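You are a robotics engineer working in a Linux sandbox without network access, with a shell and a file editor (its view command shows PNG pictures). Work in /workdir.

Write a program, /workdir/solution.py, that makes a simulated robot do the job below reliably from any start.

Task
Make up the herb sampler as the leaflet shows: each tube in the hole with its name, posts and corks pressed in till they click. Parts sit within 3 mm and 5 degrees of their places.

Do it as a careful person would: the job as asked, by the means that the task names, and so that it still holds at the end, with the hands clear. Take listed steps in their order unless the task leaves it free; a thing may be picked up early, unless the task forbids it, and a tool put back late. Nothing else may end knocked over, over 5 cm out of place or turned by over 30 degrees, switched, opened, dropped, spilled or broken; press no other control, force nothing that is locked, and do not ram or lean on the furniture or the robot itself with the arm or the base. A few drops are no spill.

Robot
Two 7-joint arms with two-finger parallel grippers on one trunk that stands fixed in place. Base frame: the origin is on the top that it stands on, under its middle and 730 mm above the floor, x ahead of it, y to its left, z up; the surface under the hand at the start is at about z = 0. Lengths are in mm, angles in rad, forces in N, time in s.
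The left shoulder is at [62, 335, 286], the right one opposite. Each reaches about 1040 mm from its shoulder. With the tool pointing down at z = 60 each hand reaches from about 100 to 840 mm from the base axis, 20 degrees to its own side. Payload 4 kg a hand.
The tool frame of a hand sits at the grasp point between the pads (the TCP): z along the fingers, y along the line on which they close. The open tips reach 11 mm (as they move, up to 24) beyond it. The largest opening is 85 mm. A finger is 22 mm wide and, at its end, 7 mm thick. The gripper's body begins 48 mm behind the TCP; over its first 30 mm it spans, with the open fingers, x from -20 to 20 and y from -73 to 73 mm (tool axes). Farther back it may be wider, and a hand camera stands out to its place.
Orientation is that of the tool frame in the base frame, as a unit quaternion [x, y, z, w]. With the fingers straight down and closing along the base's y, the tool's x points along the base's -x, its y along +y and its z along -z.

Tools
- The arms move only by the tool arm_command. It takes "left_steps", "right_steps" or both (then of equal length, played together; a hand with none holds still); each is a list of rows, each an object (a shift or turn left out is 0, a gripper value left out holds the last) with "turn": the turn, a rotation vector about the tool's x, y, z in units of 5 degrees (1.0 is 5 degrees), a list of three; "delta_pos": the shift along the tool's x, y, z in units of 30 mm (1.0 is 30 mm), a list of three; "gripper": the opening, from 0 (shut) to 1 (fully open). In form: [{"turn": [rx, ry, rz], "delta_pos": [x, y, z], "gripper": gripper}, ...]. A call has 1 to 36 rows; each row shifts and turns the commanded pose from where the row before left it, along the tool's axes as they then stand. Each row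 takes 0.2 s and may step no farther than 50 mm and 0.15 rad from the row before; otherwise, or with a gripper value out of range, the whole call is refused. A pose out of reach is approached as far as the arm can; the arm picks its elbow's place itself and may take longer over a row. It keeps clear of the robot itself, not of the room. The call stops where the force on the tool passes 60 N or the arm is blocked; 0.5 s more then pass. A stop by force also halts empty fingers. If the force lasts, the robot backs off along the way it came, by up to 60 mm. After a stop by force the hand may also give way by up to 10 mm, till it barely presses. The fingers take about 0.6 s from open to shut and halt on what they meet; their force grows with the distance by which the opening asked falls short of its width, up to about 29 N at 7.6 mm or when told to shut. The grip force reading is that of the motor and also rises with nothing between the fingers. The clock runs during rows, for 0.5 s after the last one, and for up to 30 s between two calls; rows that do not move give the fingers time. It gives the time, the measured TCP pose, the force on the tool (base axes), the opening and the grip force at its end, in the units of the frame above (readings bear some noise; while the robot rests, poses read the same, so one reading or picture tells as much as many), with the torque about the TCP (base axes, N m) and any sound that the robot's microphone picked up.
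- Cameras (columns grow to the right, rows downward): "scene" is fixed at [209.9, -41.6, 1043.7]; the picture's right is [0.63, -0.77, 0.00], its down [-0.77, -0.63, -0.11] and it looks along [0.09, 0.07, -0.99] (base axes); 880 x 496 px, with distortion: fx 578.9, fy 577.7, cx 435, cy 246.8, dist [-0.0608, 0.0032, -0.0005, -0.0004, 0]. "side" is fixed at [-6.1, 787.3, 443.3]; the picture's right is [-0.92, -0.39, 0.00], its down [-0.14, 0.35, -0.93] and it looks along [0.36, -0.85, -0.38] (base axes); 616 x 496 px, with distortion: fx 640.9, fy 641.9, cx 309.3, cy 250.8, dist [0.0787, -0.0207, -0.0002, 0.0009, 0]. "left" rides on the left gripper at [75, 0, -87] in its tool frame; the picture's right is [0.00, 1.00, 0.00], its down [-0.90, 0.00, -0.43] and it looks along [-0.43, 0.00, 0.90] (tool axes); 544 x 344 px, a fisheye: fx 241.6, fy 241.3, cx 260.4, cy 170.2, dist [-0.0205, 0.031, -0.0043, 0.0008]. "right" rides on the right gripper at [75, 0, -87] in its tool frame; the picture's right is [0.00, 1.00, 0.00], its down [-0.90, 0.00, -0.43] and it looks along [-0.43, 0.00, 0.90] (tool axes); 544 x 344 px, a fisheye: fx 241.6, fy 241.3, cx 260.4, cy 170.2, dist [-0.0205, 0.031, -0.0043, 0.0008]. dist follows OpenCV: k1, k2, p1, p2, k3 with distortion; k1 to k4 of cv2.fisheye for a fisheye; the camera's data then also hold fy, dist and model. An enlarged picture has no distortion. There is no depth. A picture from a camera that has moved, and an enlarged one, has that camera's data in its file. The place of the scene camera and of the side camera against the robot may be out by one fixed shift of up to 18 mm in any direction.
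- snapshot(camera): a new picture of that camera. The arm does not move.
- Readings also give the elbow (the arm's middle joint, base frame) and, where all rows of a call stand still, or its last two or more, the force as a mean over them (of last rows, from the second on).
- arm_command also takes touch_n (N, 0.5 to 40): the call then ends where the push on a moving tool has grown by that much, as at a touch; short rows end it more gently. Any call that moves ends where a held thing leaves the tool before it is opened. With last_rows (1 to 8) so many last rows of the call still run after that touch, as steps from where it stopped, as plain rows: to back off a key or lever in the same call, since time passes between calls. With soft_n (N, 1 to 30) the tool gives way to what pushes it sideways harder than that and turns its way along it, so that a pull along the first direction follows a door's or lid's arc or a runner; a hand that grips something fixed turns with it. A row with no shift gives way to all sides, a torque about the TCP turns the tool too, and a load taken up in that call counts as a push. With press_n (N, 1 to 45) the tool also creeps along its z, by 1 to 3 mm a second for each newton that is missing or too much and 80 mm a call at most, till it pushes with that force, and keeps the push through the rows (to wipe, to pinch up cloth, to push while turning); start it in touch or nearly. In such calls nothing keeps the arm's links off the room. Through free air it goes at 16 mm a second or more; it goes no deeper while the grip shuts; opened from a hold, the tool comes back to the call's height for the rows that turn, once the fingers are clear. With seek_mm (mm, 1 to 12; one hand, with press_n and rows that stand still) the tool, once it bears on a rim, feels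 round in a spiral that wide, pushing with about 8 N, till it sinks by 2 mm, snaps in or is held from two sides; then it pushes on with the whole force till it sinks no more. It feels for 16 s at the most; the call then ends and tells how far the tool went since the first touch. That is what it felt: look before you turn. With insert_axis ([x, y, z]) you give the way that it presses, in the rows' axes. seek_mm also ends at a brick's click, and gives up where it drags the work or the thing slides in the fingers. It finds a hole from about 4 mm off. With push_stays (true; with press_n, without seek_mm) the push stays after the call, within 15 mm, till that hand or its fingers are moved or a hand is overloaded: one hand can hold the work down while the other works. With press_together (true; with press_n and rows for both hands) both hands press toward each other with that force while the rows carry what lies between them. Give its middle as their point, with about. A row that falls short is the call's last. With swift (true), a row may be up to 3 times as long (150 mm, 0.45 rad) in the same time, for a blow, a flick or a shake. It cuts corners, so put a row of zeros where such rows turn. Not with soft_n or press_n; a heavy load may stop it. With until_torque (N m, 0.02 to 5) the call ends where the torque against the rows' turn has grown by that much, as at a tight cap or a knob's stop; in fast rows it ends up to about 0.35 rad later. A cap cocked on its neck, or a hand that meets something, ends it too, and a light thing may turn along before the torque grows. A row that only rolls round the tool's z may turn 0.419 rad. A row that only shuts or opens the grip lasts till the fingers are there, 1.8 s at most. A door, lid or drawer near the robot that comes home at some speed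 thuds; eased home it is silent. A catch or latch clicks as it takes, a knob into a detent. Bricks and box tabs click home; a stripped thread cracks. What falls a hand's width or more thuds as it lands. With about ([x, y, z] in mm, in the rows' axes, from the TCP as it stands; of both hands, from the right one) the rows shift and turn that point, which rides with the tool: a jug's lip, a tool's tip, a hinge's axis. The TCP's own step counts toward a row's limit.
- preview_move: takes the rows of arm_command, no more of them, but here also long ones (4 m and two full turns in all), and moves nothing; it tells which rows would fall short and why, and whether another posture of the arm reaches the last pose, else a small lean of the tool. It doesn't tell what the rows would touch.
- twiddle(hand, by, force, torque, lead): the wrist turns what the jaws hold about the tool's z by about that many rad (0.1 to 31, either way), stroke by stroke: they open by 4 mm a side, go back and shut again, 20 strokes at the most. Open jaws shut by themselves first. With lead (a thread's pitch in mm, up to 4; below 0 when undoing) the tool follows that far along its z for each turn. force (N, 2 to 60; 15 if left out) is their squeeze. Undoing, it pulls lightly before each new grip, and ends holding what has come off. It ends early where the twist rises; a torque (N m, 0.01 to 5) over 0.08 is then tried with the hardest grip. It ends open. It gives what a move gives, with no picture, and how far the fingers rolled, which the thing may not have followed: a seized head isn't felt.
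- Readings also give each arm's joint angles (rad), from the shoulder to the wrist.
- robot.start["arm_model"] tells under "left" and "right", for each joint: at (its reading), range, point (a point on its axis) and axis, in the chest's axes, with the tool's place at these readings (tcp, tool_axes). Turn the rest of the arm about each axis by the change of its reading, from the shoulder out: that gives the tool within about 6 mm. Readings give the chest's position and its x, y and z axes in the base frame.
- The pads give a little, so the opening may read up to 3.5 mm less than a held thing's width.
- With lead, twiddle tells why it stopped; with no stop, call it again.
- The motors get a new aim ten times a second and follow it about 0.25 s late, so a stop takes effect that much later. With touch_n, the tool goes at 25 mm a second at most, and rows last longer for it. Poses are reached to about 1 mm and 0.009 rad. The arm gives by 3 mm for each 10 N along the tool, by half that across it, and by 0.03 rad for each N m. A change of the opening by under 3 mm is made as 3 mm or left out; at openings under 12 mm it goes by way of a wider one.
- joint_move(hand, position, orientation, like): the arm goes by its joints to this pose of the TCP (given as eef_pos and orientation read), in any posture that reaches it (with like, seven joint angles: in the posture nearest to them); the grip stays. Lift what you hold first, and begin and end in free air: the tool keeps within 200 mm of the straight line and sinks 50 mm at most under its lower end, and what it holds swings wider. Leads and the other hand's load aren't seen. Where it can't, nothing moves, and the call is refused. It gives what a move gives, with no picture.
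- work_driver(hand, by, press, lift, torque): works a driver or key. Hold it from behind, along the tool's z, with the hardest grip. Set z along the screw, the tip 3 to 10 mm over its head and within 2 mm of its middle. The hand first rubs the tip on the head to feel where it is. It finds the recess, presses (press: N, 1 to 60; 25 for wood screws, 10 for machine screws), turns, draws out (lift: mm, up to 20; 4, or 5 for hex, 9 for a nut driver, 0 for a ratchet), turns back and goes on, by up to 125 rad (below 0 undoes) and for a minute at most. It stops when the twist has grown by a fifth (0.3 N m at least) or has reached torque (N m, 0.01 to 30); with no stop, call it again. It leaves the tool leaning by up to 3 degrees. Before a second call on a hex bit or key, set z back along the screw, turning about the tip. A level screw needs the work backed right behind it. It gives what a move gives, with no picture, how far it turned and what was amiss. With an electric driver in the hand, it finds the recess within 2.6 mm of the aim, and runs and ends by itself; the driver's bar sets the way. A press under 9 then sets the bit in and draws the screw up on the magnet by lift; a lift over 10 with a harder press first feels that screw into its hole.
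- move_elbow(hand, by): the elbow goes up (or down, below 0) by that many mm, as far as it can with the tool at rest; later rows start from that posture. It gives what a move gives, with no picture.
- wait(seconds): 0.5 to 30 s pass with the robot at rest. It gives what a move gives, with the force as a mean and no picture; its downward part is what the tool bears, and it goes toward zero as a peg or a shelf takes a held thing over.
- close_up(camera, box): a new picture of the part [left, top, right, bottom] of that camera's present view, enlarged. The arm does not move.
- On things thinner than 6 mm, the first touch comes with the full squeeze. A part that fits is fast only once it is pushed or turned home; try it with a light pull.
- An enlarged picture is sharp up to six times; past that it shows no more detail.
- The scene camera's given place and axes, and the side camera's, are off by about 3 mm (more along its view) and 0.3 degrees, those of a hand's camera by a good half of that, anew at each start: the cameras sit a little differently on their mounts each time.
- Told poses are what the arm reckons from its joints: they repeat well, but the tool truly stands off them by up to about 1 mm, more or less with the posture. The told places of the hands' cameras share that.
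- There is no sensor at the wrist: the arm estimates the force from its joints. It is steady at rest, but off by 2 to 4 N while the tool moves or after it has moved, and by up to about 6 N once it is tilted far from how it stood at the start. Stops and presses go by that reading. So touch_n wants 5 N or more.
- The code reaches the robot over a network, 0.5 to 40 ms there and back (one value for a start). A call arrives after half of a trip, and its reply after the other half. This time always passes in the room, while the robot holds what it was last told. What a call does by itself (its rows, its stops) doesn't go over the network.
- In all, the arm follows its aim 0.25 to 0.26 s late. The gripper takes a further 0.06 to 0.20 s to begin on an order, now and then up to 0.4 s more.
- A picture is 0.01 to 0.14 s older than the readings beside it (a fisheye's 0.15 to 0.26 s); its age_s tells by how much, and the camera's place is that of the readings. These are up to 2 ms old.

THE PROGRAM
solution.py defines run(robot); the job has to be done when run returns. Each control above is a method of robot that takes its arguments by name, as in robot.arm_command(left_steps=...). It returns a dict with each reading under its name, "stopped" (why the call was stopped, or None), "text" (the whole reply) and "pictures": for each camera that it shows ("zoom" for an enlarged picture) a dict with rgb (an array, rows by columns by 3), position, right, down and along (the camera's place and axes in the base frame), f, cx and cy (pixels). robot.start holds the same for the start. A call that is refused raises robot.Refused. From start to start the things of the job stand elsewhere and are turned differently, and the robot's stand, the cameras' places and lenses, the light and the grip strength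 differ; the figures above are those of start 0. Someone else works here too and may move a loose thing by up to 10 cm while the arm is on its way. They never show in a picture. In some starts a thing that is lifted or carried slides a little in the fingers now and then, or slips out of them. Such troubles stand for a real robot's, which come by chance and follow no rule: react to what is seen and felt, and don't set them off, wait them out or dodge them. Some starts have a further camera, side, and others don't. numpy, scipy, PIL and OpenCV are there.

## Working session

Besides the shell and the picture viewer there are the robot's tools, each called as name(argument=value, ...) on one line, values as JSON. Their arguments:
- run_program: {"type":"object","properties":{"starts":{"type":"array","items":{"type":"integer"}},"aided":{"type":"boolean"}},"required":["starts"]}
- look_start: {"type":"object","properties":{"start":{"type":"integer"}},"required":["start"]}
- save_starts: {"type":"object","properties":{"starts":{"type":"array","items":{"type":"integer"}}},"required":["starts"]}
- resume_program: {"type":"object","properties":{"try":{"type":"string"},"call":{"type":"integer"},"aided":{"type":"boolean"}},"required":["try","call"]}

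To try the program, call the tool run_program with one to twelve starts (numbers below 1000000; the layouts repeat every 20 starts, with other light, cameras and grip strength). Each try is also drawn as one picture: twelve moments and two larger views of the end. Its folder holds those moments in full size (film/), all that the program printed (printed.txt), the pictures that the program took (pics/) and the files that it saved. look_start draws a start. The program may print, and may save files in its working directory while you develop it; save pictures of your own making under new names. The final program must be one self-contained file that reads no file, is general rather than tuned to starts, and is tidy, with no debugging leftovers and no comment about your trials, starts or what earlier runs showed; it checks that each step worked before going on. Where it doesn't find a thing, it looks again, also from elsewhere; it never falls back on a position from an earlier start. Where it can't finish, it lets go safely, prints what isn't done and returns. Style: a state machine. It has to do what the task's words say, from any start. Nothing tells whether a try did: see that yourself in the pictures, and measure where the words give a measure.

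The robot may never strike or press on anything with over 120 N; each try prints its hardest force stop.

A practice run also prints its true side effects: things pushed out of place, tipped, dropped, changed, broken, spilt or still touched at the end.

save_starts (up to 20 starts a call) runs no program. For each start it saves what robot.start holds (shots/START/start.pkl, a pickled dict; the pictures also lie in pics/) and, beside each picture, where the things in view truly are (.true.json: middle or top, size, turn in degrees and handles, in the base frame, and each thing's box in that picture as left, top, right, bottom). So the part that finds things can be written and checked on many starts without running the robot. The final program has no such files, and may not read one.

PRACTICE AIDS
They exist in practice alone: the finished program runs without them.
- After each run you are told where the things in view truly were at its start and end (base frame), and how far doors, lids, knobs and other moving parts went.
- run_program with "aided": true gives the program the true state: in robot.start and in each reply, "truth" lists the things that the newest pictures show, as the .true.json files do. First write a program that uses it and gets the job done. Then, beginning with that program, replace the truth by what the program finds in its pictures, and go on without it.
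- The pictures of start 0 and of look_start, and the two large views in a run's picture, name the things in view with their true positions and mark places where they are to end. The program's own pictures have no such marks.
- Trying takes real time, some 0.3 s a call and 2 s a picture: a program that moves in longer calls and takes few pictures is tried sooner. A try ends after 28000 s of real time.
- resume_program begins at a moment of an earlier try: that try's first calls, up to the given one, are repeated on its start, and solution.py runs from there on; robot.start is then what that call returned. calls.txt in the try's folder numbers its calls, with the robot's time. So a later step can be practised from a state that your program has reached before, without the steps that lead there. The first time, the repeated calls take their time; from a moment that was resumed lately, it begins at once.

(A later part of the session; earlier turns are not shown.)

```bash
cd /workdir; cat src/e_plan.py
```

```text
# ---------------------------------------------------------------- planning grasps

@dataclass
class Handling:
    """How a kind of part is gripped and put in."""
    width: float        # between the pads
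    depths: tuple       # how far the fingertips go past the grip: upright, lying, upside down
    points: tuple       # the points along the part that may be gripped, the best first
    most_tilt: float    # of the tool, when it puts the part into its seat
    pitches: tuple      # how it may be put down on the way: upright or lying
    sink: float         # how far it goes into its seat
    slack: float        # how far short of its seat it may stop and still be in
    push: float         # N, on the way in
    outlook: tuple      # how far above and beside its seat it waits while the camera aims


HANDLING = {POST: Handling(18, (8, 8, 0.5), (6, 14, -4, -14), 56, (90, -90), 11, 4, 10, (75, 0)),
            RAIL: Handling(42, (4, 4, 4), (0, 21, -21, 42, -42), 20, (), 11, 2.8, 8, (40, 75)),
            TUBE: Handling(25, (12, 12, 12), (38, 47), 56, (0, 90, -90), 71.5, 4, 8, (95, 0)),
            CORK: Handling(28, (6, 10, 8.5), (5.3,), 20, (0, 90, -90), 12.5, 6, 8, (45, 0))}
TILTS = (0, 15, -15, 30, -30, 38, -38, 45, -45, 52)
WIDE_GAP = 14.0
# Ways to find room for the fingers: how much wider than the part they open, how high their tips
# stay over the ground (the last clears a ring or the board's edge), their least gap, the cost.
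FINGER_ROOM = ((WIDE_GAP, 2, 1.5, 0), (7, 2, 1.5, 2), (WIDE_GAP, 10.7, 0, 4))
HOVER = 60.0
DETOUR_COST = {None: 0, 0: 7, 90: 14, -90: 14}


@dataclass
class Grasp:
    cost: float
    arm: Arm
    thing: Thing
    tool: Pose
    load: Thing
    opening: float
    nudge: object = None    # the tool's shift, if it is only to push something with shut fingers

    def back(self, distance):
        return self.tool @ Pose(-distance * UP)


@dataclass
class Placing:
    cost: float
    target: Pose
    seat: int


def grip_on(thing, yaw, tilt, along, lift=2.0):
    """The tool pose that grips a thing at a point along it, and the thing as it is then held."""
    shape, handling, axes = thing.shape, HANDLING[thing.shape], tool_axes(yaw, tilt)
    pitch = np.degrees(np.arctan2(thing.pose.axis @ heading(yaw), thing.pose.axis[2]))
    part = Pose(thing.pose.p, leaning(yaw, pitch if thing.top_known else pitch % 180))
    depth = handling.depths[round(abs(pitch) / 90)]
    tips = part.world(along * (X if shape is RAIL else UP)) + depth * axes[:, 2]
    ground = part.p[2] - shape.height(pitch)
    tips[2] = max(tips[2], ground + lift + 11 * abs(np.sin(np.radians(tilt))))
    tool = Pose(tips - fingertip(handling.width) * axes[:, 2], axes)
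    return tool, replace(thing, pose=tool.inverse() @ part, former=thing.former + (thing.pose,))


def tilt_cost(tilt):
    return 0.6 * (tilt / 45) ** 2 + 1.0 * (tilt < -20)


class Planner:
    """Chooses grasps, and the places where they bring a part."""

    def __init__(self, room):
        self.room = room

    def best_grasp(self, things):
        """The grasp that brings one of the things into its seat, or nearer to that."""
        options = [(grasp.cost + DETOUR_COST[pitch], pitch, grasp)
                   for arm, thing in itertools.product(self.room.arms, things)
                   for grasp in self.grasps(arm, thing)
                   for pitch in self.ends(grasp.load, thing)]
        best, found = None, 0
        for cost, pitch, grasp in sorted(options, key=lambda option: option[0]):
            if found == 8 or best and cost >= best.cost:
                break
            placing = self.placing(grasp.arm, grasp.load, pitch, grasp.thing)
            if placing:
                found += 1
                if not best or cost + placing.cost < best.cost:
                    best = replace(grasp, cost=cost + placing.cost)
        return best

    def clearing(self, things):
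        """The grasp that takes away the nearest cork that may be in the way of the things."""
        gaps = {cork: min(thing.distance(cork.pose.p) for thing in things)
                for cork in self.room.all(CORK) if cork.seat is None and cork not in things}
        grasps = (self.best_grasp([cork]) for cork in sorted(gaps, key=gaps.get) if gaps[cork] < 70)
        return next(filter(None, grasps), None)

    def nudging(self, things):
        """The way to push one of the things, or the rail beside it, so that it can be grasped."""
        pairs = [(thing, pushed) for thing in things for pushed in self.room.things
                 if pushed is thing or pushed.shape is RAIL and pushed.distance(thing.pose.p) < 50]
        for reach in (30, 60, 90):
            options = [nudge for thing, pushed in pairs for shift in self.slides(pushed, reach)
                       for nudge in self.nudges(thing, pushed, shift) if np.isfinite(nudge.cost)]
            if options:
                return min(options, key=lambda nudge: nudge.cost)
        return None

    def slides(self, thing, reach):
        """The free shifts of a thing that lies loose; a round one would roll if pushed sideways."""
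        room, lies = self.room, thing.seat is None and abs(thing.lengthwise[2]) < 0.5
        for turn in range(0, 360, 90 if thing.shape is RAIL else 180) if lies else ():
            shift = reach * heading(azimuth(thing.lengthwise) + turn)
            balls = thing.balls() + np.linspace(0, np.r_[shift, 0], 13)[:, None]
            gaps = np.minimum(room.clearance(balls, [thing]), room.fixed_clearance(balls, None))
            same_ground = room.inside(thing.pose.p) * room.inside(thing.pose.p + shift) > 0
            if same_ground and gaps.min() > gaps[0] - 2:
                yield shift

    def nudges(self, thing, pushed, shift):
        """The ways to shift something from behind, if a thing can then be grasped."""
        start, pushed.pose = pushed.pose, pushed.pose.moved(shift)
        grasp, pushed.pose = self.best_grasp([thing]), start
        shape, lengthwise = pushed.shape, abs(unit(shift) @ pushed.lengthwise) > 0.5
        rear = start.p - ((shape.size if lengthwise else shape.radius) + 18) * unit(shift)
        rear[2] -= shape.height(90 * (shape is not RAIL))
        way, yaw = shift + 6 * unit(shift), azimuth(shift)
        for arm, lift in itertools.product(self.room.arms if grasp else (), (3, 11.5)):
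            tools = [Pose(rear + aside * heading(yaw + 90) + (lift + fingertip(0)) * UP,
                          tool_axes(yaw + turn))
                     for turn in range(0, 360, 90) for aside in (0, -7, 7)[:3 if turn % 180 else 1]]
            costs = np.max([arm.costs([tool.moved(share * way) for tool in tools], 0, [pushed],
                                      least_gap=0) for share in np.linspace(0, 1, 6)], axis=0)
            for cost, tool in zip(costs, tools):
                yield Grasp(grasp.cost + cost + 0.4 * lift, arm, thing, tool, None, 0, way)

    def best_placing(self, arm, aside):
        """Where to bring the part that an arm holds; aside rules out its seats."""
        for pitch in self.ends(arm.load):
            placing = not (aside and pitch is None) and self.placing(arm, arm.load, pitch)
            if placing:
                return placing
        return None

    def grasps(self, arm, thing):
        """For each way of holding a thing, the handiest grasp that is clear."""
        handling = HANDLING[thing.shape]
        sides = ([range(0, 360, 15)] if abs(thing.lengthwise[2]) > 0.97 else
                 [[azimuth(thing.lengthwise)], [azimuth(thing.lengthwise) + 180]])
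        ways = itertools.product(sides, (0,) if thing.shape is RAIL else TILTS,
                                 enumerate(handling.points))
        for yaws, tilt, (rank, along) in ways:
            guess = 0 if thing.top_known else 3 * (heading(yaws[0]) @ thing.pose.axis < 0)
            may_stay_high = tilt == 0 and thing.shape in (TUBE, CORK)
            for gap, lift, least_gap, extra in FINGER_ROOM[:3 if may_stay_high else 2]:
                tools, loads = zip(*(grip_on(thing, yaw, tilt, along, lift) for yaw in yaws))
                costs = arm.costs(tools, handling.width + gap, [thing], HOVER, 0, least_gap)
                costs += extra + guess + 0.3 * rank + tilt_cost(tilt) + 0.15 * arm.effort(tools)
                k = np.argmin(costs)
                if np.isfinite(costs[k]):
                    yield Grasp(costs[k], arm, thing, tools[k], loads[k], handling.width + gap)
                    break

    def ends(self, load, thing=None):
        """How a held part can be put down: in a seat (None), or elsewhere at some pitch."""
        handling = HANDLING[load.shape]

        def tilt(pitch):
            return abs(tool_angles(leaning(0, pitch) @ load.pose.R.T)[1])
        seats = [None] if self.seats(load, thing) and tilt(0) < handling.most_tilt else []
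        return seats + [pitch for pitch in handling.pitches if tilt(pitch) < 58]

    def seats(self, load, thing):
        return [number for number in self.room.free_seats(load.shape, thing)
                if load.shape is not TUBE or number == load.herb]

    def placing(self, arm, load, pitch, thing=None):
        """The handiest way to put a load into a seat, or down elsewhere at a pitch."""
        shape, opening = load.shape, HANDLING[load.shape].width + WIDE_GAP
        if pitch is None:
            options = [Placing(0, self.room.seat(shape, number) @ Pose(R=leaning(yaw)), number)
                       for number in self.seats(load, thing)
                       for yaw in range(0, 360, 180 if shape is RAIL else 15)]
            onward = 0
        else:
            options, onward = self.spare_places(load, pitch, thing)
        if not options:
            return None
        tools = [option.target @ load.pose.inverse() for option in options]
        lowest = -3 if thing else -6    # a part never sits in the fingers quite as was planned
        costs = (arm.costs(tools, opening, [thing], lowest=lowest) + onward +
                 tilt_cost(tool_angles(tools[0].R)[1]) + 0.1 * arm.effort(tools))
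        k = np.argmin(costs)
        return replace(options[k], cost=costs[k]) if np.isfinite(costs[k]) else None

    def spare_places(self, load, pitch, thing):
        """Ways to put a part down, and how handy it is to take it up from there. To put it
        down as it has lain before would get it nowhere."""
        shape, handling = load.shape, HANDLING[load.shape]
        options = [Placing(cost, Pose(spot + shape.height(pitch) * UP, leaning(yaw, pitch)), None)
                   for spot, cost in self.free_spots(shape, thing) for yaw in range(0, 360, 30)]
        costs = []
        for turn, tilt in ((0, 45), (180, -45)) if options and pitch else ():
            tools, loads = zip(*(grip_on(load.at(option.target), azimuth(option.target.axis) + turn,
                                         tilt, handling.points[0]) for option in options))
            for arm in self.room.arms:
                seating = self.placing(arm, loads[0], None, thing)
                costs.append(arm.costs(tools, handling.width + WIDE_GAP, [thing], HOVER) +
                             tilt_cost(tilt) + (min(seating.cost, 8) if seating else 8))
        repeats = [sum(norm(pose.p - option.target.p) < 60 and
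                       abs(pose.axis @ option.target.axis) > 0.7 for pose in load.former)
                   for option in options]
        return options, (np.min(costs or [0], axis=0).clip(0, 25) + 8 * np.array(repeats) +
                         [option.cost for option in options])

    def free_spots(self, shape, thing):
        """Places with room around them, and their costs: on the board and roomy is best."""
        room = self.room
        spots = room.board.pose.world(list(itertools.product(
            range(-460, 341, 10), range(-170, 121, 10), [0])))
        inside = room.inside(spots)
        spots[:, 2] = BOARD_TOP * (inside > 0)
        balls = np.c_[spots + 10 * UP, np.full(len(spots), shape.size)][:, None]
        gaps = np.minimum(room.clearance(balls, [thing]), abs(inside) - shape.size + 15)
        costs = 3 * ramp(1 - gaps / 40) + (inside < 0) + norm(spots - room.base.pose.p) / 400
        free, chosen = gaps > 12, []
        while free.any() and len(chosen) < 20:
            k = np.argmin(np.where(free, costs, np.inf))
            chosen.append((spots[k], costs[k]))
            free &= norm(spots - spots[k]) > 55
        return chosen
```

```bash
cd /workdir; cat src/f_job.py
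```

```text
# ---------------------------------------------------------------- the job

# The least scores that count: of a part from afar and from close by, of one in the rack that
# is expected there and of one that isn't, and of the rack itself.
FOUND, CONFIRMED, STILL_SEATED, NEWLY_SEATED, RACK_FOUND = 0.46, 0.4, 0.33, 0.45, 0.52
PLAIN = 0.55    # the score from which there is no need to look for a better match
MOST_TROUBLES, MOST_ROUNDS = 30, 150
# What is looked for, round by round: the kinds of parts, the grid of the search, the least score.
STOCKTAKING = (([TEMPLATES[RAIL]], 2.5, FOUND + 0.2), ([FALLEN[RAIL]], 2.5, FOUND + 0.1),
               ([TEMPLATES[TUBE]], 1.2, FOUND + 0.06),
               ([TEMPLATES[TUBE] + FALLEN[TUBE]], 2.4, FOUND),
               ([TEMPLATES[POST], TEMPLATES[CORK]], 1.2, FOUND))
LOOKOUT = Pose([300, 0, 470], tool_axes(0))
SEARCH_PLACES = list(itertools.product(range(-520, 521, 260), (270, 70, -130), [0]))
POKES = [0 * X] + [radius * heading(yaw) for radius, step in ((1.2, 90), (2.4, 45))
                   for yaw in range(0, 360, step)]


class Job:
    """The state machine. Each state is a method that returns the next state.

    set_up -> survey -> calibrate -> choose -> approach -> grasp -> carry -> insert -> press
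    and back to choose, till nothing is left: -> finish. A part that needs another grasp goes
    carry -> set_down -> choose, one that is hemmed in approach -> nudge -> survey, and a tube
    that sits badly grasp -> straighten. After each kind of part comes choose -> inspect, for
    one that is missing choose -> search, and after any trouble recover -> survey.
    """

    def __init__(self, robot):
        self.robot, self.room = robot, Room()
        self.room.arms = [Arm(robot, name, self.room) for name in ('left', 'right')]
        self.planner = Planner(self.room)
        self.arm = self.room.arms[0]
        self.palettes = {}
        self.plan = self.placing = self.part = self.origin = None
        self.doubts = []        # things that a closer look did not bear out
        self.lenience = 0.0     # how much lower a score will do, once the search has failed
        self.hint = None        # where a missing part is likely to be
        self.surveyed = self.searched = self.inspected = self.grasped = False
        self.trouble = None
        self.troubles = self.rounds = self.looks = self.misses = 0

    def run(self):
        state = self.set_up
        while state and self.troubles < MOST_TROUBLES + 3:
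            try:
                state = state()
            except Exception as trouble:    # whatever it is, the arm must not be left as it is
                print(f'{state.__name__}: {trouble}')
                if isinstance(trouble, Dropped):
                    self.hint = trouble.thing.pose.p
                self.trouble, self.troubles = trouble, self.troubles + 1
                state = self.recover if self.troubles < MOST_TROUBLES else self.finish
        for shape, seats in SEATS.items():
            left = len(seats) - sum(thing.done for thing in self.room.all(shape))
            if left:
                print(f'Not done: {left} of {len(seats)} {shape.name}s not in place.')

    # -- helpers

    def use(self, arm):
        """Go on with an arm while the other one stands aside."""
        if arm is not self.arm:
            self.arm.park()
        self.arm = arm
        return arm

    def park_both(self):
        for arm in sorted(self.room.arms, key=lambda arm: arm is not self.arm):
            arm.park()

    def table_picture(self, by_hand=False):
        """The whole table, by the scene camera or by a hand held high."""
        self.park_both()
        if by_hand:
            self.arm.travel(LOOKOUT)
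            return self.arm.look().picture
        return self.robot.snapshot(camera='scene')['pictures']['scene']

    def missing(self, shape):
        held = sum(arm.load is not None and arm.load.shape is shape for arm in self.room.arms)
        return len(SEATS[shape]) - len(self.room.all(shape)) - held

    def due(self):
        """The parts whose turn it is."""
        for shape in SEATS:
            things = [thing for thing in self.room.all(shape)
                      if not thing.done and self.room.free_seats(shape, thing)]
            if things or shape in (POST, RAIL) and self.missing(shape):
                return things
        return []

    def sightings(self, view, camera, templates, area, cell, count, but=None):
        """What may be parts like the templates, other than the things that are known."""
        palette, shape = self.palettes[camera], templates[0][0].shape
        others = [thing for thing in self.room.rivals(shape) if thing is not but]

        def plausible(thing):
            empty = shape is TUBE and thing.is_fallen and not palette.shows_herbs(view, thing)
            return not empty and not explained(view, thing, others)
        found = candidates(view, self.room, templates, area, cell, count, plausible)
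        return [palette.judged(view, thing) for thing in filter(plausible, found)]

    def take_stock(self, view, camera, area):
        """Add the missing parts that a picture shows in an area. Parts that were barely made out
        before give way to those that show better."""
        room = self.room
        for kinds, cell, least in STOCKTAKING:
            kinds = {templates[0][0].shape: templates for templates in kinds}
            if not any(map(self.missing, kinds)):
                continue
            found = [thing for shape in kinds for thing in room.all(shape)
                     if thing.seat is None and thing.score < PLAIN]
            room.things = [thing for thing in room.things if thing not in found]
            for shape in filter(self.missing, kinds):
                count = self.missing(shape) + 4
                for thing in self.sightings(view, camera, kinds[shape], area, cell, count):
                    thing.score -= 0.12 * sum(norm(doubt.pose.p - thing.pose.p) < 12
                                              for doubt in self.doubts if doubt.shape is shape)
                    found += [thing] * bool(thing.score > least - self.lenience)
            for thing in sorted(found, key=lambda thing: -thing.score):
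                rivals = room.rivals(thing.shape)
                if self.missing(thing.shape) and not explained(view, thing, rivals):
                    room.things.append(thing)

    def name_tubes(self):
        """Pair the tubes that aren't in place with the labels of their colours."""
        placed = {tube.seat for tube in self.room.all(TUBE) if tube.done}
        herbs = [number for number in range(len(TUBE_HOLES)) if number not in placed]
        tubes = [tube for tube in self.room.all(TUBE) + [self.arm.load]
                 if tube and tube.shape is TUBE and not tube.done]
        if tubes:
            for i, j in zip(*linear_sum_assignment([tube.hues[herbs] for tube in tubes])):
                tubes[i].herb = herbs[j]

    def recognise(self, view, thing):
        """The part that a close look shows at or near where a thing was thought to be. A cork
        also matches fairly well the wrong way up, and the rail a hole or two aside."""
        shape, camera = thing.shape, self.arm.name
        guesses = [settled(view, self.room, thing.at(thing.pose.moved(lift * UP)), 2.6)
                   for lift in ((0, -12, 12) if thing.is_fallen else (0,))]
        weak = best_of(guesses).score < PLAIN
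        if thing.seat is None and (weak or shape in (CORK, RAIL)):
            templates = TEMPLATES[shape] + FALLEN.get(shape, []) * bool(weak)
            area = around(thing.pose.p, 100 if shape is RAIL else 22)
            guesses += self.sightings(view, camera, templates, area, max(0.8, shape.size / 55), 2,
                                      thing)
        return best_of(self.palettes[camera].judged(view, settled(view, self.room, guess, 1))
                       for guess in guesses)

    def go_in(self):
        """Along the fingers to the planned pose, feeling the last of the way."""
        plan = self.plan
        arm = self.use(plan.arm)
        arm.travel(plan.back(HOVER), plan.opening)
        arm.move(plan.back(32))
        if arm.feel(plan.tool, 10, 4) and norm(arm.pose.p - plan.tool.p) > 2.5:
            arm.shunned.append(plan.tool)
            arm.move(plan.back(HOVER))
            raise Trouble(f'the fingers met something on the way to the {plan.thing.shape.name}')

    def held(self):
        return self.arm.load.at(self.arm.pose @ self.arm.load.pose)

    def measure_load(self):
        """See how the part sits in the fingers: it may have slid down or swung round, or have
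        been gripped elsewhere along its length than was planned."""
        arm = self.arm
        view = arm.look([self.held(), self.held().at(self.held().pose.moved(-20 * UP))], 12)
        held, (x, y, z) = self.held(), arm.pose.R.T
        turn = min(3, 120 / held.shape.size)

        def tried(pose, size):
            ways = freedoms([size * x, 0.4 * y, size * z], [size * turn * y, 0.3 * x, 0.3 * z])
            return fit([view], held.at(pose), ways, 3 * size)
        stayed = tried(held.pose, 1)
        poses = [held.pose.moved(-slide * UP) for slide in (0, 7, 14, 21, 28)]
        if stayed.score < FOUND:
            poses += [pose.moved(0, np.radians(k * turn) * y)
                      for pose in poses[:3] for k in (-12, -6, 6, 12)]
        if stayed.score < FOUND or held.shape is RAIL:
            # On the camera's side the rail's end is out of view, and one hole is like the next.
            away = held.lengthwise * np.copysign(1, -held.lengthwise @ x)
            poses += [held.pose.moved(shift * away)
                      for shift in np.arange(-21, 0.75 * held.shape.size, 7)]
        slid = best_of(tried(pose, 2.5) for pose in poses)
        seen = tried(slid.pose, 1) if slid.score > stayed.score + 0.04 else stayed
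        if held.shape in (TUBE, CORK):
            grip = arm.pose.world(fingertip(arm.opening) * UP)
            seen = seen.at(steadied(held.pose, seen.pose, grip, view.pose.p))
        if seen.score > 0.35:
            arm.load = seen.at(arm.pose.inverse() @ seen.pose)
            if held.shape is TUBE:
                arm.load.hues = held.hues + self.palettes[arm.name].judged(view, seen).hues
                self.name_tubes()

    def aim(self):
        """Where the held part has to go, as the camera of its hand sees the rack."""
        room, held, number = self.room, self.held(), self.placing.seat
        view = self.arm.look(room.rack(), 8)
        base = sure_of(rack_seen(view, room, 5, [held]), RACK_FOUND, 'rack')
        turn = base.pose.R @ room.base.pose.R.T
        room.move_rack(base.pose)
        place = room.seat(held.shape, number).p
        if held.shape is CORK:
            place = self.tube_mouth(number) + (CORK.top - HANDLING[CORK].sink + 0.5) * UP
        return Pose(place, turn @ self.placing.target.R)

    def tube_mouth(self, number):
        """A tube has some play in the rack: see where its mouth is."""
        tube = next(tube for tube in self.room.all(TUBE) if tube.seat == number)
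        hiding = balls_of(part for part in self.room.rack()[1:] + [self.held()] if part is not tube)
        view = self.arm.look([Thing(CORK, tube.pose.moved(z * UP)) for z in (28, 48)], 8)
        swings = [np.r_[v, np.cross(UP, v) / TUBE.top] for v in (X, Y)]
        ways = np.vstack([freedoms([0.5 * X, 0.5 * Y, 0.4 * UP]), swings])
        return sure_of(fit([view], tube, ways, 4, hiding), 0.3, 'tube').pose.world(TUBE.top * UP)

    def check_seat(self, shape, number):
        """Bring what is believed of a seat into line with a close look at it."""
        room, arm = self.room, self.arm
        part = next((thing for thing in room.all(shape) if thing.seat == number), None)
        if not (shape in (RAIL, TUBE) if part else
                self.missing(shape) and number in room.free_seats(shape)):
            return
        seated = Thing(shape, room.seat(shape, number), seat=number)
        view = arm.look([seated], 16)
        hiding = balls_of(thing for thing in room.rack() if thing is not part and
                          (thing.shape is not TUBE or thing.seat != number or shape is RAIL))
        turn = min(1.5, 100 / shape.size)
        ways = freedoms([1.2 * X, 1.2 * Y, 2 * UP], [turn * X, turn * Y])
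        home, *high = (fit([view], seated.at(seated.pose.moved(lift * UP)), ways, 5, hiding)
                       for lift in (0, 6, 12))
        seen = self.palettes[arm.name].judged(view, best_of(
            [replace(home, score=home.score + 0.03)] + high))
        if part:
            room.things.remove(part)
        if seen.score > (STILL_SEATED if part else NEWLY_SEATED):
            sits = seen.pose.p[2] - seated.pose.p[2] < 3
            seen.hues = seen.hues + (part or seated).hues
            seen.done = sits and (shape is RAIL or shape is TUBE and np.argmin(seen.hues) == number)
            room.things.append(seen.at(seated.pose if sits else seen.pose))

    def let_go(self, pose, seat=None, done=False):
        """Open the hand, note where the part now is, and rise clear of it."""
        arm = self.arm
        self.part, arm.load = replace(arm.load, pose=pose, seat=seat, done=done), None
        self.room.things.append(self.part)
        arm.grip(HANDLING[self.part.shape].width + WIDE_GAP)
        arm.rise(50)
        self.part.done |= seat is not None and self.heard_click()

    def heard_click(self):
        clicked, self.room.clicked = self.room.clicked, False
        return clicked

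    # -- states

    def set_up(self):
        """Find the board with its cups and rings, the leaflet and the base; after a failure,
        with another camera."""
        room, picture = self.room, self.table_picture(by_hand=self.troubles % 2 == 1)
        board = sure_of(find_board(View(picture)), FOUND, 'board')
        fix = Pose((BOARD.top - board.pose.p[2]) * UP)
        view, board = View(picture, fix), board.at(fix @ board.pose)
        room.board, leaflet = board, sure_of(find_leaflet(view, board), RACK_FOUND, 'leaflet')
        base = best_of(candidates(view, room, TEMPLATES[BASE], WORK_AREA, 2.5, 3))
        base = sure_of(base, RACK_FOUND, 'base')
        room.base = max((base, base.at(base.pose @ Pose(R=leaning(180)))),
                        key=lambda turned: np.ptp(Palette(view, turned).labels))
        room.things = [room.base, leaflet] + [
            Thing(shape, board.pose @ Pose([*place, BOARD.top + shape.top]))
            for shape, places in ((CUP, CUP_PLACES), (RING, RING_PLACES)) for place in places]
        return self.survey

    def survey(self):
        """Find the rack and the loose parts; the board tells how far the scene camera is out."""
        room, picture = self.room, overview(self.robot, View(self.table_picture()))
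        board = board_seen(View(picture), room.board)
        whole = View(picture, Pose(room.board.pose.p - board.pose.p))
        base = find_rack(whole, room, 130)
        if base.score > RACK_FOUND:
            room.move_rack(base.pose)
        self.palettes.setdefault('scene', Palette(whole, room.base))
        before = [thing for thing in room.things if thing.shape in SEATS and thing.seat is None]
        room.things = [thing for thing in room.things if thing not in before]
        self.take_stock(whole, 'scene', WORK_AREA)
        for new, old in itertools.product(room.all(POST), before):
            if old.shape is POST and new.seat is None and norm(new.pose.p - old.pose.p) < 20:
                new.pose, new.top_known = same_way_up(new.pose, old.pose), old.top_known
        self.surveyed, self.searched, self.inspected = True, False, False
        return self.calibrate

    def calibrate(self):
        """Learn from views of the base how each hand's camera sits, and where the board is for
        the hands."""
        room = self.room
        for arm in [arm for arm in room.arms if arm.name not in self.palettes]:
            self.use(arm)
            arm.mount_error, tools, sightings = Pose(), [], []
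            for yaw in (0, np.copysign(90, arm.rest[1]), 180):
                arm.travel(Pose(room.base.pose.p + [30, 0, 160], tool_axes(yaw)), FULL_OPENING)
                view = arm.look([room.base], 30)
                base = find_rack(view, room, 36)
                base = fit([view], base, freedoms(4 * np.eye(3), 0.3 * np.eye(3)), 8)
                sightings.append(sure_of(base, 0.6, 'base').pose)
                tools.append(arm.pose)
            arm.mount_error = mount_error(tools, sightings)
            bases = [tool @ arm.mount_error @ tool.inverse() @ seen
                     for tool, seen in zip(tools, sightings)]
            if max(norm(base.p - bases[-1].p) for base in bases) > 2.5:
                raise Trouble('the base moved while it was measured')
            view, board = arm.look(), room.board
            for reach in (24, 5):
                ways = freedoms([reach / 2 * X, reach / 2 * Y], [0.3 * UP])
                board = fit([view], board, ways, reach)
            shift = Pose(board.pose.p - room.board.pose.p)
            room.board = board
            for thing in room.things:
                thing.pose = shift @ thing.pose
            room.move_rack(bases[-1])
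            self.palettes[arm.name] = Palette(arm.look([room.base]), room.base)
        return self.choose

    def choose(self):
        """Pick the next part, the hand and the grasp."""
        room = self.room
        self.name_tubes()
        self.rounds += 1
        if self.rounds > MOST_ROUNDS:
            return self.finish
        if self.arm.load:
            return self.carry
        due, missing = self.due(), any(map(self.missing, SEATS))
        new_stage = not due or self.part and self.part.shape is not due[0].shape
        if not self.inspected and (new_stage or missing and not self.searched):
            return self.inspect
        if missing and not self.searched:
            return self.search
        if not due and missing and self.lenience < 0.14:
            self.lenience, self.doubts = self.lenience + 0.05, []
            return self.survey
        if not due:
            return self.finish
        for self.part in due:
            if self.part.shape in (POST, CORK) and self.part.seat is not None and (
                    self.part.pose.axis[2] > 0):
                return self.press
        planner = self.planner
        self.plan = planner.best_grasp(due) or planner.nudging(due) or planner.clearing(due)
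        if not self.plan:
            self.doubts += due
            raise Trouble(f'there is no way to grasp a {due[0].shape.name}')
        self.looks = self.misses = 0
        return self.approach

    def inspect(self):
        """See from the side whether the parts in the rack sit right, and whether a missing one
        has come to lie in its seat."""
        room, arm = self.room, self.arm
        if self.grasped:
            tools = [Pose(room.base.pose.world(80 * UP), room.base.pose.R @ tool_axes(yaw, -15)) @
                     Pose([25, 0, -135]) for yaw in (90, -90)]
            arm.travel(tools[np.argmin(arm.costs(tools, FULL_OPENING))], FULL_OPENING)
            base = rack_seen(arm.look(room.rack()), room, 5)
            if base.score > RACK_FOUND or not self.surveyed:    # else something lies on it
                room.move_rack(sure_of(base, RACK_FOUND, 'rack').pose)
            for shape, seats in SEATS.items():
                for number in range(len(seats)):
                    self.check_seat(shape, number)
        self.inspected = True
        return self.choose

    def search(self):
        """Look for missing parts with the hands' cameras, the likeliest places first."""
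        room = self.room
        if self.hint is None:
            self.hint = room.board.pose.world([260 if self.missing(TUBE) else -260, 0, 0])
        middles = room.board.pose.world(SEARCH_PLACES)
        for middle in sorted([self.hint, *middles], key=lambda p: norm((p - self.hint)[:2])):
            arm = self.use(min(room.arms, key=lambda arm: norm(arm.rest - middle)))
            tool = arm.pick_yaw(np.r_[middle[:2], 300]) @ Pose(-25 * X)
            if np.isinf(arm.costs([tool], FULL_OPENING)[0]) or not arm.gets_to(tool, FULL_OPENING):
                continue
            frame = Thing(Plate('area', (260, 260, 40)), Pose([*middle[:2], 20]))
            self.take_stock(arm.look([frame]), arm.name, around(middle, 135))
            if not any(map(self.missing, SEATS)):
                break
        self.hint, self.searched = None, True
        return self.choose

    def approach(self):
        """Hover over the part, measure it, and plan the grasp again."""
        arm, thing = self.use(self.plan.arm), self.plan.thing
        self.doubts.append(thing)
        arm.travel(self.plan.back(HOVER), self.plan.opening)
        seen = self.recognise(arm.look([thing], 28), thing)
        if seen.score < CONFIRMED - self.lenience:
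            self.hint, thing.seat = thing.pose.p, None
            raise Trouble(f'the {thing.shape.name} is not where it was')
        self.doubts.pop()
        thing.pose = same_way_up(seen.pose, thing.pose) if thing.shape is POST else seen.pose
        thing.score, thing.hues = seen.score, thing.hues + seen.hues
        self.name_tubes()
        self.plan = self.planner.best_grasp([thing]) or self.planner.nudging([thing])
        if not self.plan:
            return self.choose
        if self.plan.nudge is not None:
            return self.nudge
        self.looks += 1
        gap, angle = self.plan.arm.pose.apart(self.plan.back(HOVER))
        return self.grasp if self.looks > 2 or gap < 40 and angle < 35 else self.approach

    def nudge(self):
        """Make room round a part that the fingers can't get at, and see what came of it."""
        self.go_in()
        self.arm.feel(self.plan.tool.moved(self.plan.nudge), 10, 4)
        self.arm.rise(HOVER)
        return self.survey

    def grasp(self):
        """Bring the fingers round the part, shut them and lift it."""
        self.grasped, self.surveyed, self.inspected, self.room.clicked = True, False, False, False
        self.go_in()
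        plan, arm = self.plan, self.arm
        tool, handling = arm.pose, HANDLING[plan.thing.shape]
        arm.grip(0)
        if not -4.5 < arm.opening - handling.width < 3:
            self.doubts += [plan.thing] * bool(plan.thing.score < PLAIN)
            arm.grip(plan.opening)
            arm.move(plan.back(HOVER))
            raise Trouble(f'the fingers did not get hold of the {plan.thing.shape.name}')
        place = tool.local(plan.thing.pose.p) * [1, 0, 1]
        swing = rotation(rotation_vector(tool.R.T @ plan.tool.R) * Y)
        arm.load = replace(plan.load, pose=Pose(place, swing @ plan.load.pose.R), seat=None)
        arm.load_width = arm.opening
        self.room.things.remove(plan.thing)
        self.origin = self.held().pose
        if plan.thing.shape is TUBE and plan.thing.seat is not None:
            return self.straighten
        arm.rise(45)
        if plan.thing.shape is POST and plan.thing.seat is not None and rack_seen(
                arm.look(self.room.rack()), self.room, 5, [self.held()]).score < 0.3:
            arm.feel(tool, 8, 2)
            self.let_go(self.room.seat(POST, plan.thing.seat), plan.thing.seat, True)
            raise Trouble('the post is fast after all: the base came up with it')
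        return self.carry

    def straighten(self):
        """A tube that leans in the rack would lift the rail with it: set it upright first, and
        if the seat is its own, push it home from there."""
        arm, number, handling = self.arm, self.plan.thing.seat, HANDLING[TUBE]
        seat = Pose(self.room.seat(TUBE, number).p, leaning(tool_angles(arm.pose.R)[0]))
        upright = seat.moved((self.origin.p[2] - seat.p[2] + 2) * UP)
        arm.move(upright @ arm.load.pose.inverse())
        self.measure_load()
        arm.move(upright @ arm.load.pose.inverse())
        if number == arm.load.herb and arm.push(seat @ arm.load.pose.inverse(),
                                                handling.push) < handling.slack:
            self.let_go(seat, number, True)
            return self.choose
        arm.rise(handling.sink)
        return self.carry

    def carry(self):
        """Bring the part to above where it goes, and see how it sits in the fingers."""
        arm = self.arm
        self.placing = (self.planner.best_placing(arm, self.misses > 3) or
                        Placing(0, self.origin, None))
        tool = self.placing.target @ arm.load.pose.inverse()
        above, beside = (40, 0) if self.placing.seat is None else HANDLING[arm.load.shape].outlook
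        arm.travel(tool.moved(above * UP + np.copysign(beside, tool.R[0, 1]) * tool.R[:, 1]))
        before = arm.load
        self.measure_load()
        if max(before.pose.apart(arm.load.pose)) > 6 or arm.load.herb != before.herb:
            return self.choose
        return self.set_down if self.placing.seat is None else self.insert

    def set_down(self):
        """Put the part on a free spot, to take it anew."""
        arm = self.arm
        tool = self.placing.target @ arm.load.pose.inverse()
        arm.move(tool.moved(12 * UP))
        arm.feel(tool.moved(-0.5 * UP), 7, 1.5)
        self.let_go(self.placing.target)
        return self.choose

    def insert(self):
        """Lower the part into its seat; where it lands on the rim, try a little to the side."""
        arm, shape, number = self.arm, self.arm.load.shape, self.placing.seat
        handling = HANDLING[shape]
        home = self.aim() @ arm.load.pose.inverse()
        arm.move(home.moved((handling.sink + 18) * UP))
        for offset in POKES[:1 + 4 * self.misses]:
            aimed = home.moved(offset)
            for height in (9, 3):
                arm.move(aimed.moved((handling.sink + height) * UP))
            short = arm.push(aimed, handling.push)
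            if self.room.clicked or -4 < short < handling.slack:
                self.let_go(self.room.seat(shape, number), number, shape in (RAIL, TUBE))
                return self.choose
            arm.move(aimed.moved((handling.sink + 9) * UP))
            if short < 0:
                break
        self.misses += 1
        return self.choose

    def press(self):
        """Press a post or a cork with the shut fingers till it clicks. A post that won't click
        stands upside down."""
        arm, part = self.arm, self.part
        place = part.pose.p + (part.shape.top + fingertip(0)) * UP
        tool = arm.pick_yaw(place + 20 * UP).moved(-20 * UP)
        arm.travel(tool.moved(25 * UP), 0)
        for force in (24,) if part.shape is POST else (26, 36):
            arm.move(tool.moved(8 * UP))
            there = arm.push(tool, force) > -5
            if self.room.clicked or not there:
                break
        arm.rise(40)
        if there and self.heard_click():
            part.done = True
        elif there and part.shape is POST:
            part.pose, part.top_known = part.pose @ Pose(R=leaning(0, 180)), True
        else:
            self.room.things.remove(part)
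            raise Trouble(f'the {part.shape.name} did not click')
        return self.choose

    def recover(self):
        """Get clear of everything and look again, unless a part only needs another way."""
        arm = self.arm
        if arm.load and isinstance(self.trouble, NoWay) and self.misses < 7:
            self.misses += 2
            return self.choose
        if not arm.load:
            arm.grip(min(arm.opening + WIDE_GAP, FULL_OPENING))
        if arm.pose.p[2] < 200:
            arm.rise(60)
        return self.survey if self.room.base else self.set_up

    def finish(self):
        """Put back what a hand still holds, and take the hands away."""
        arm = self.arm
        if arm.load:
            if self.troubles <= MOST_TROUBLES:
                arm.travel((self.origin @ arm.load.pose.inverse()).moved(45 * UP))
            arm.feel(arm.pose.moved(-arm.pose.p[2] * UP), 8, 3)
            self.let_go(self.held().pose)
        self.park_both()
        return None


def run(robot):
    Job(robot).run()
```

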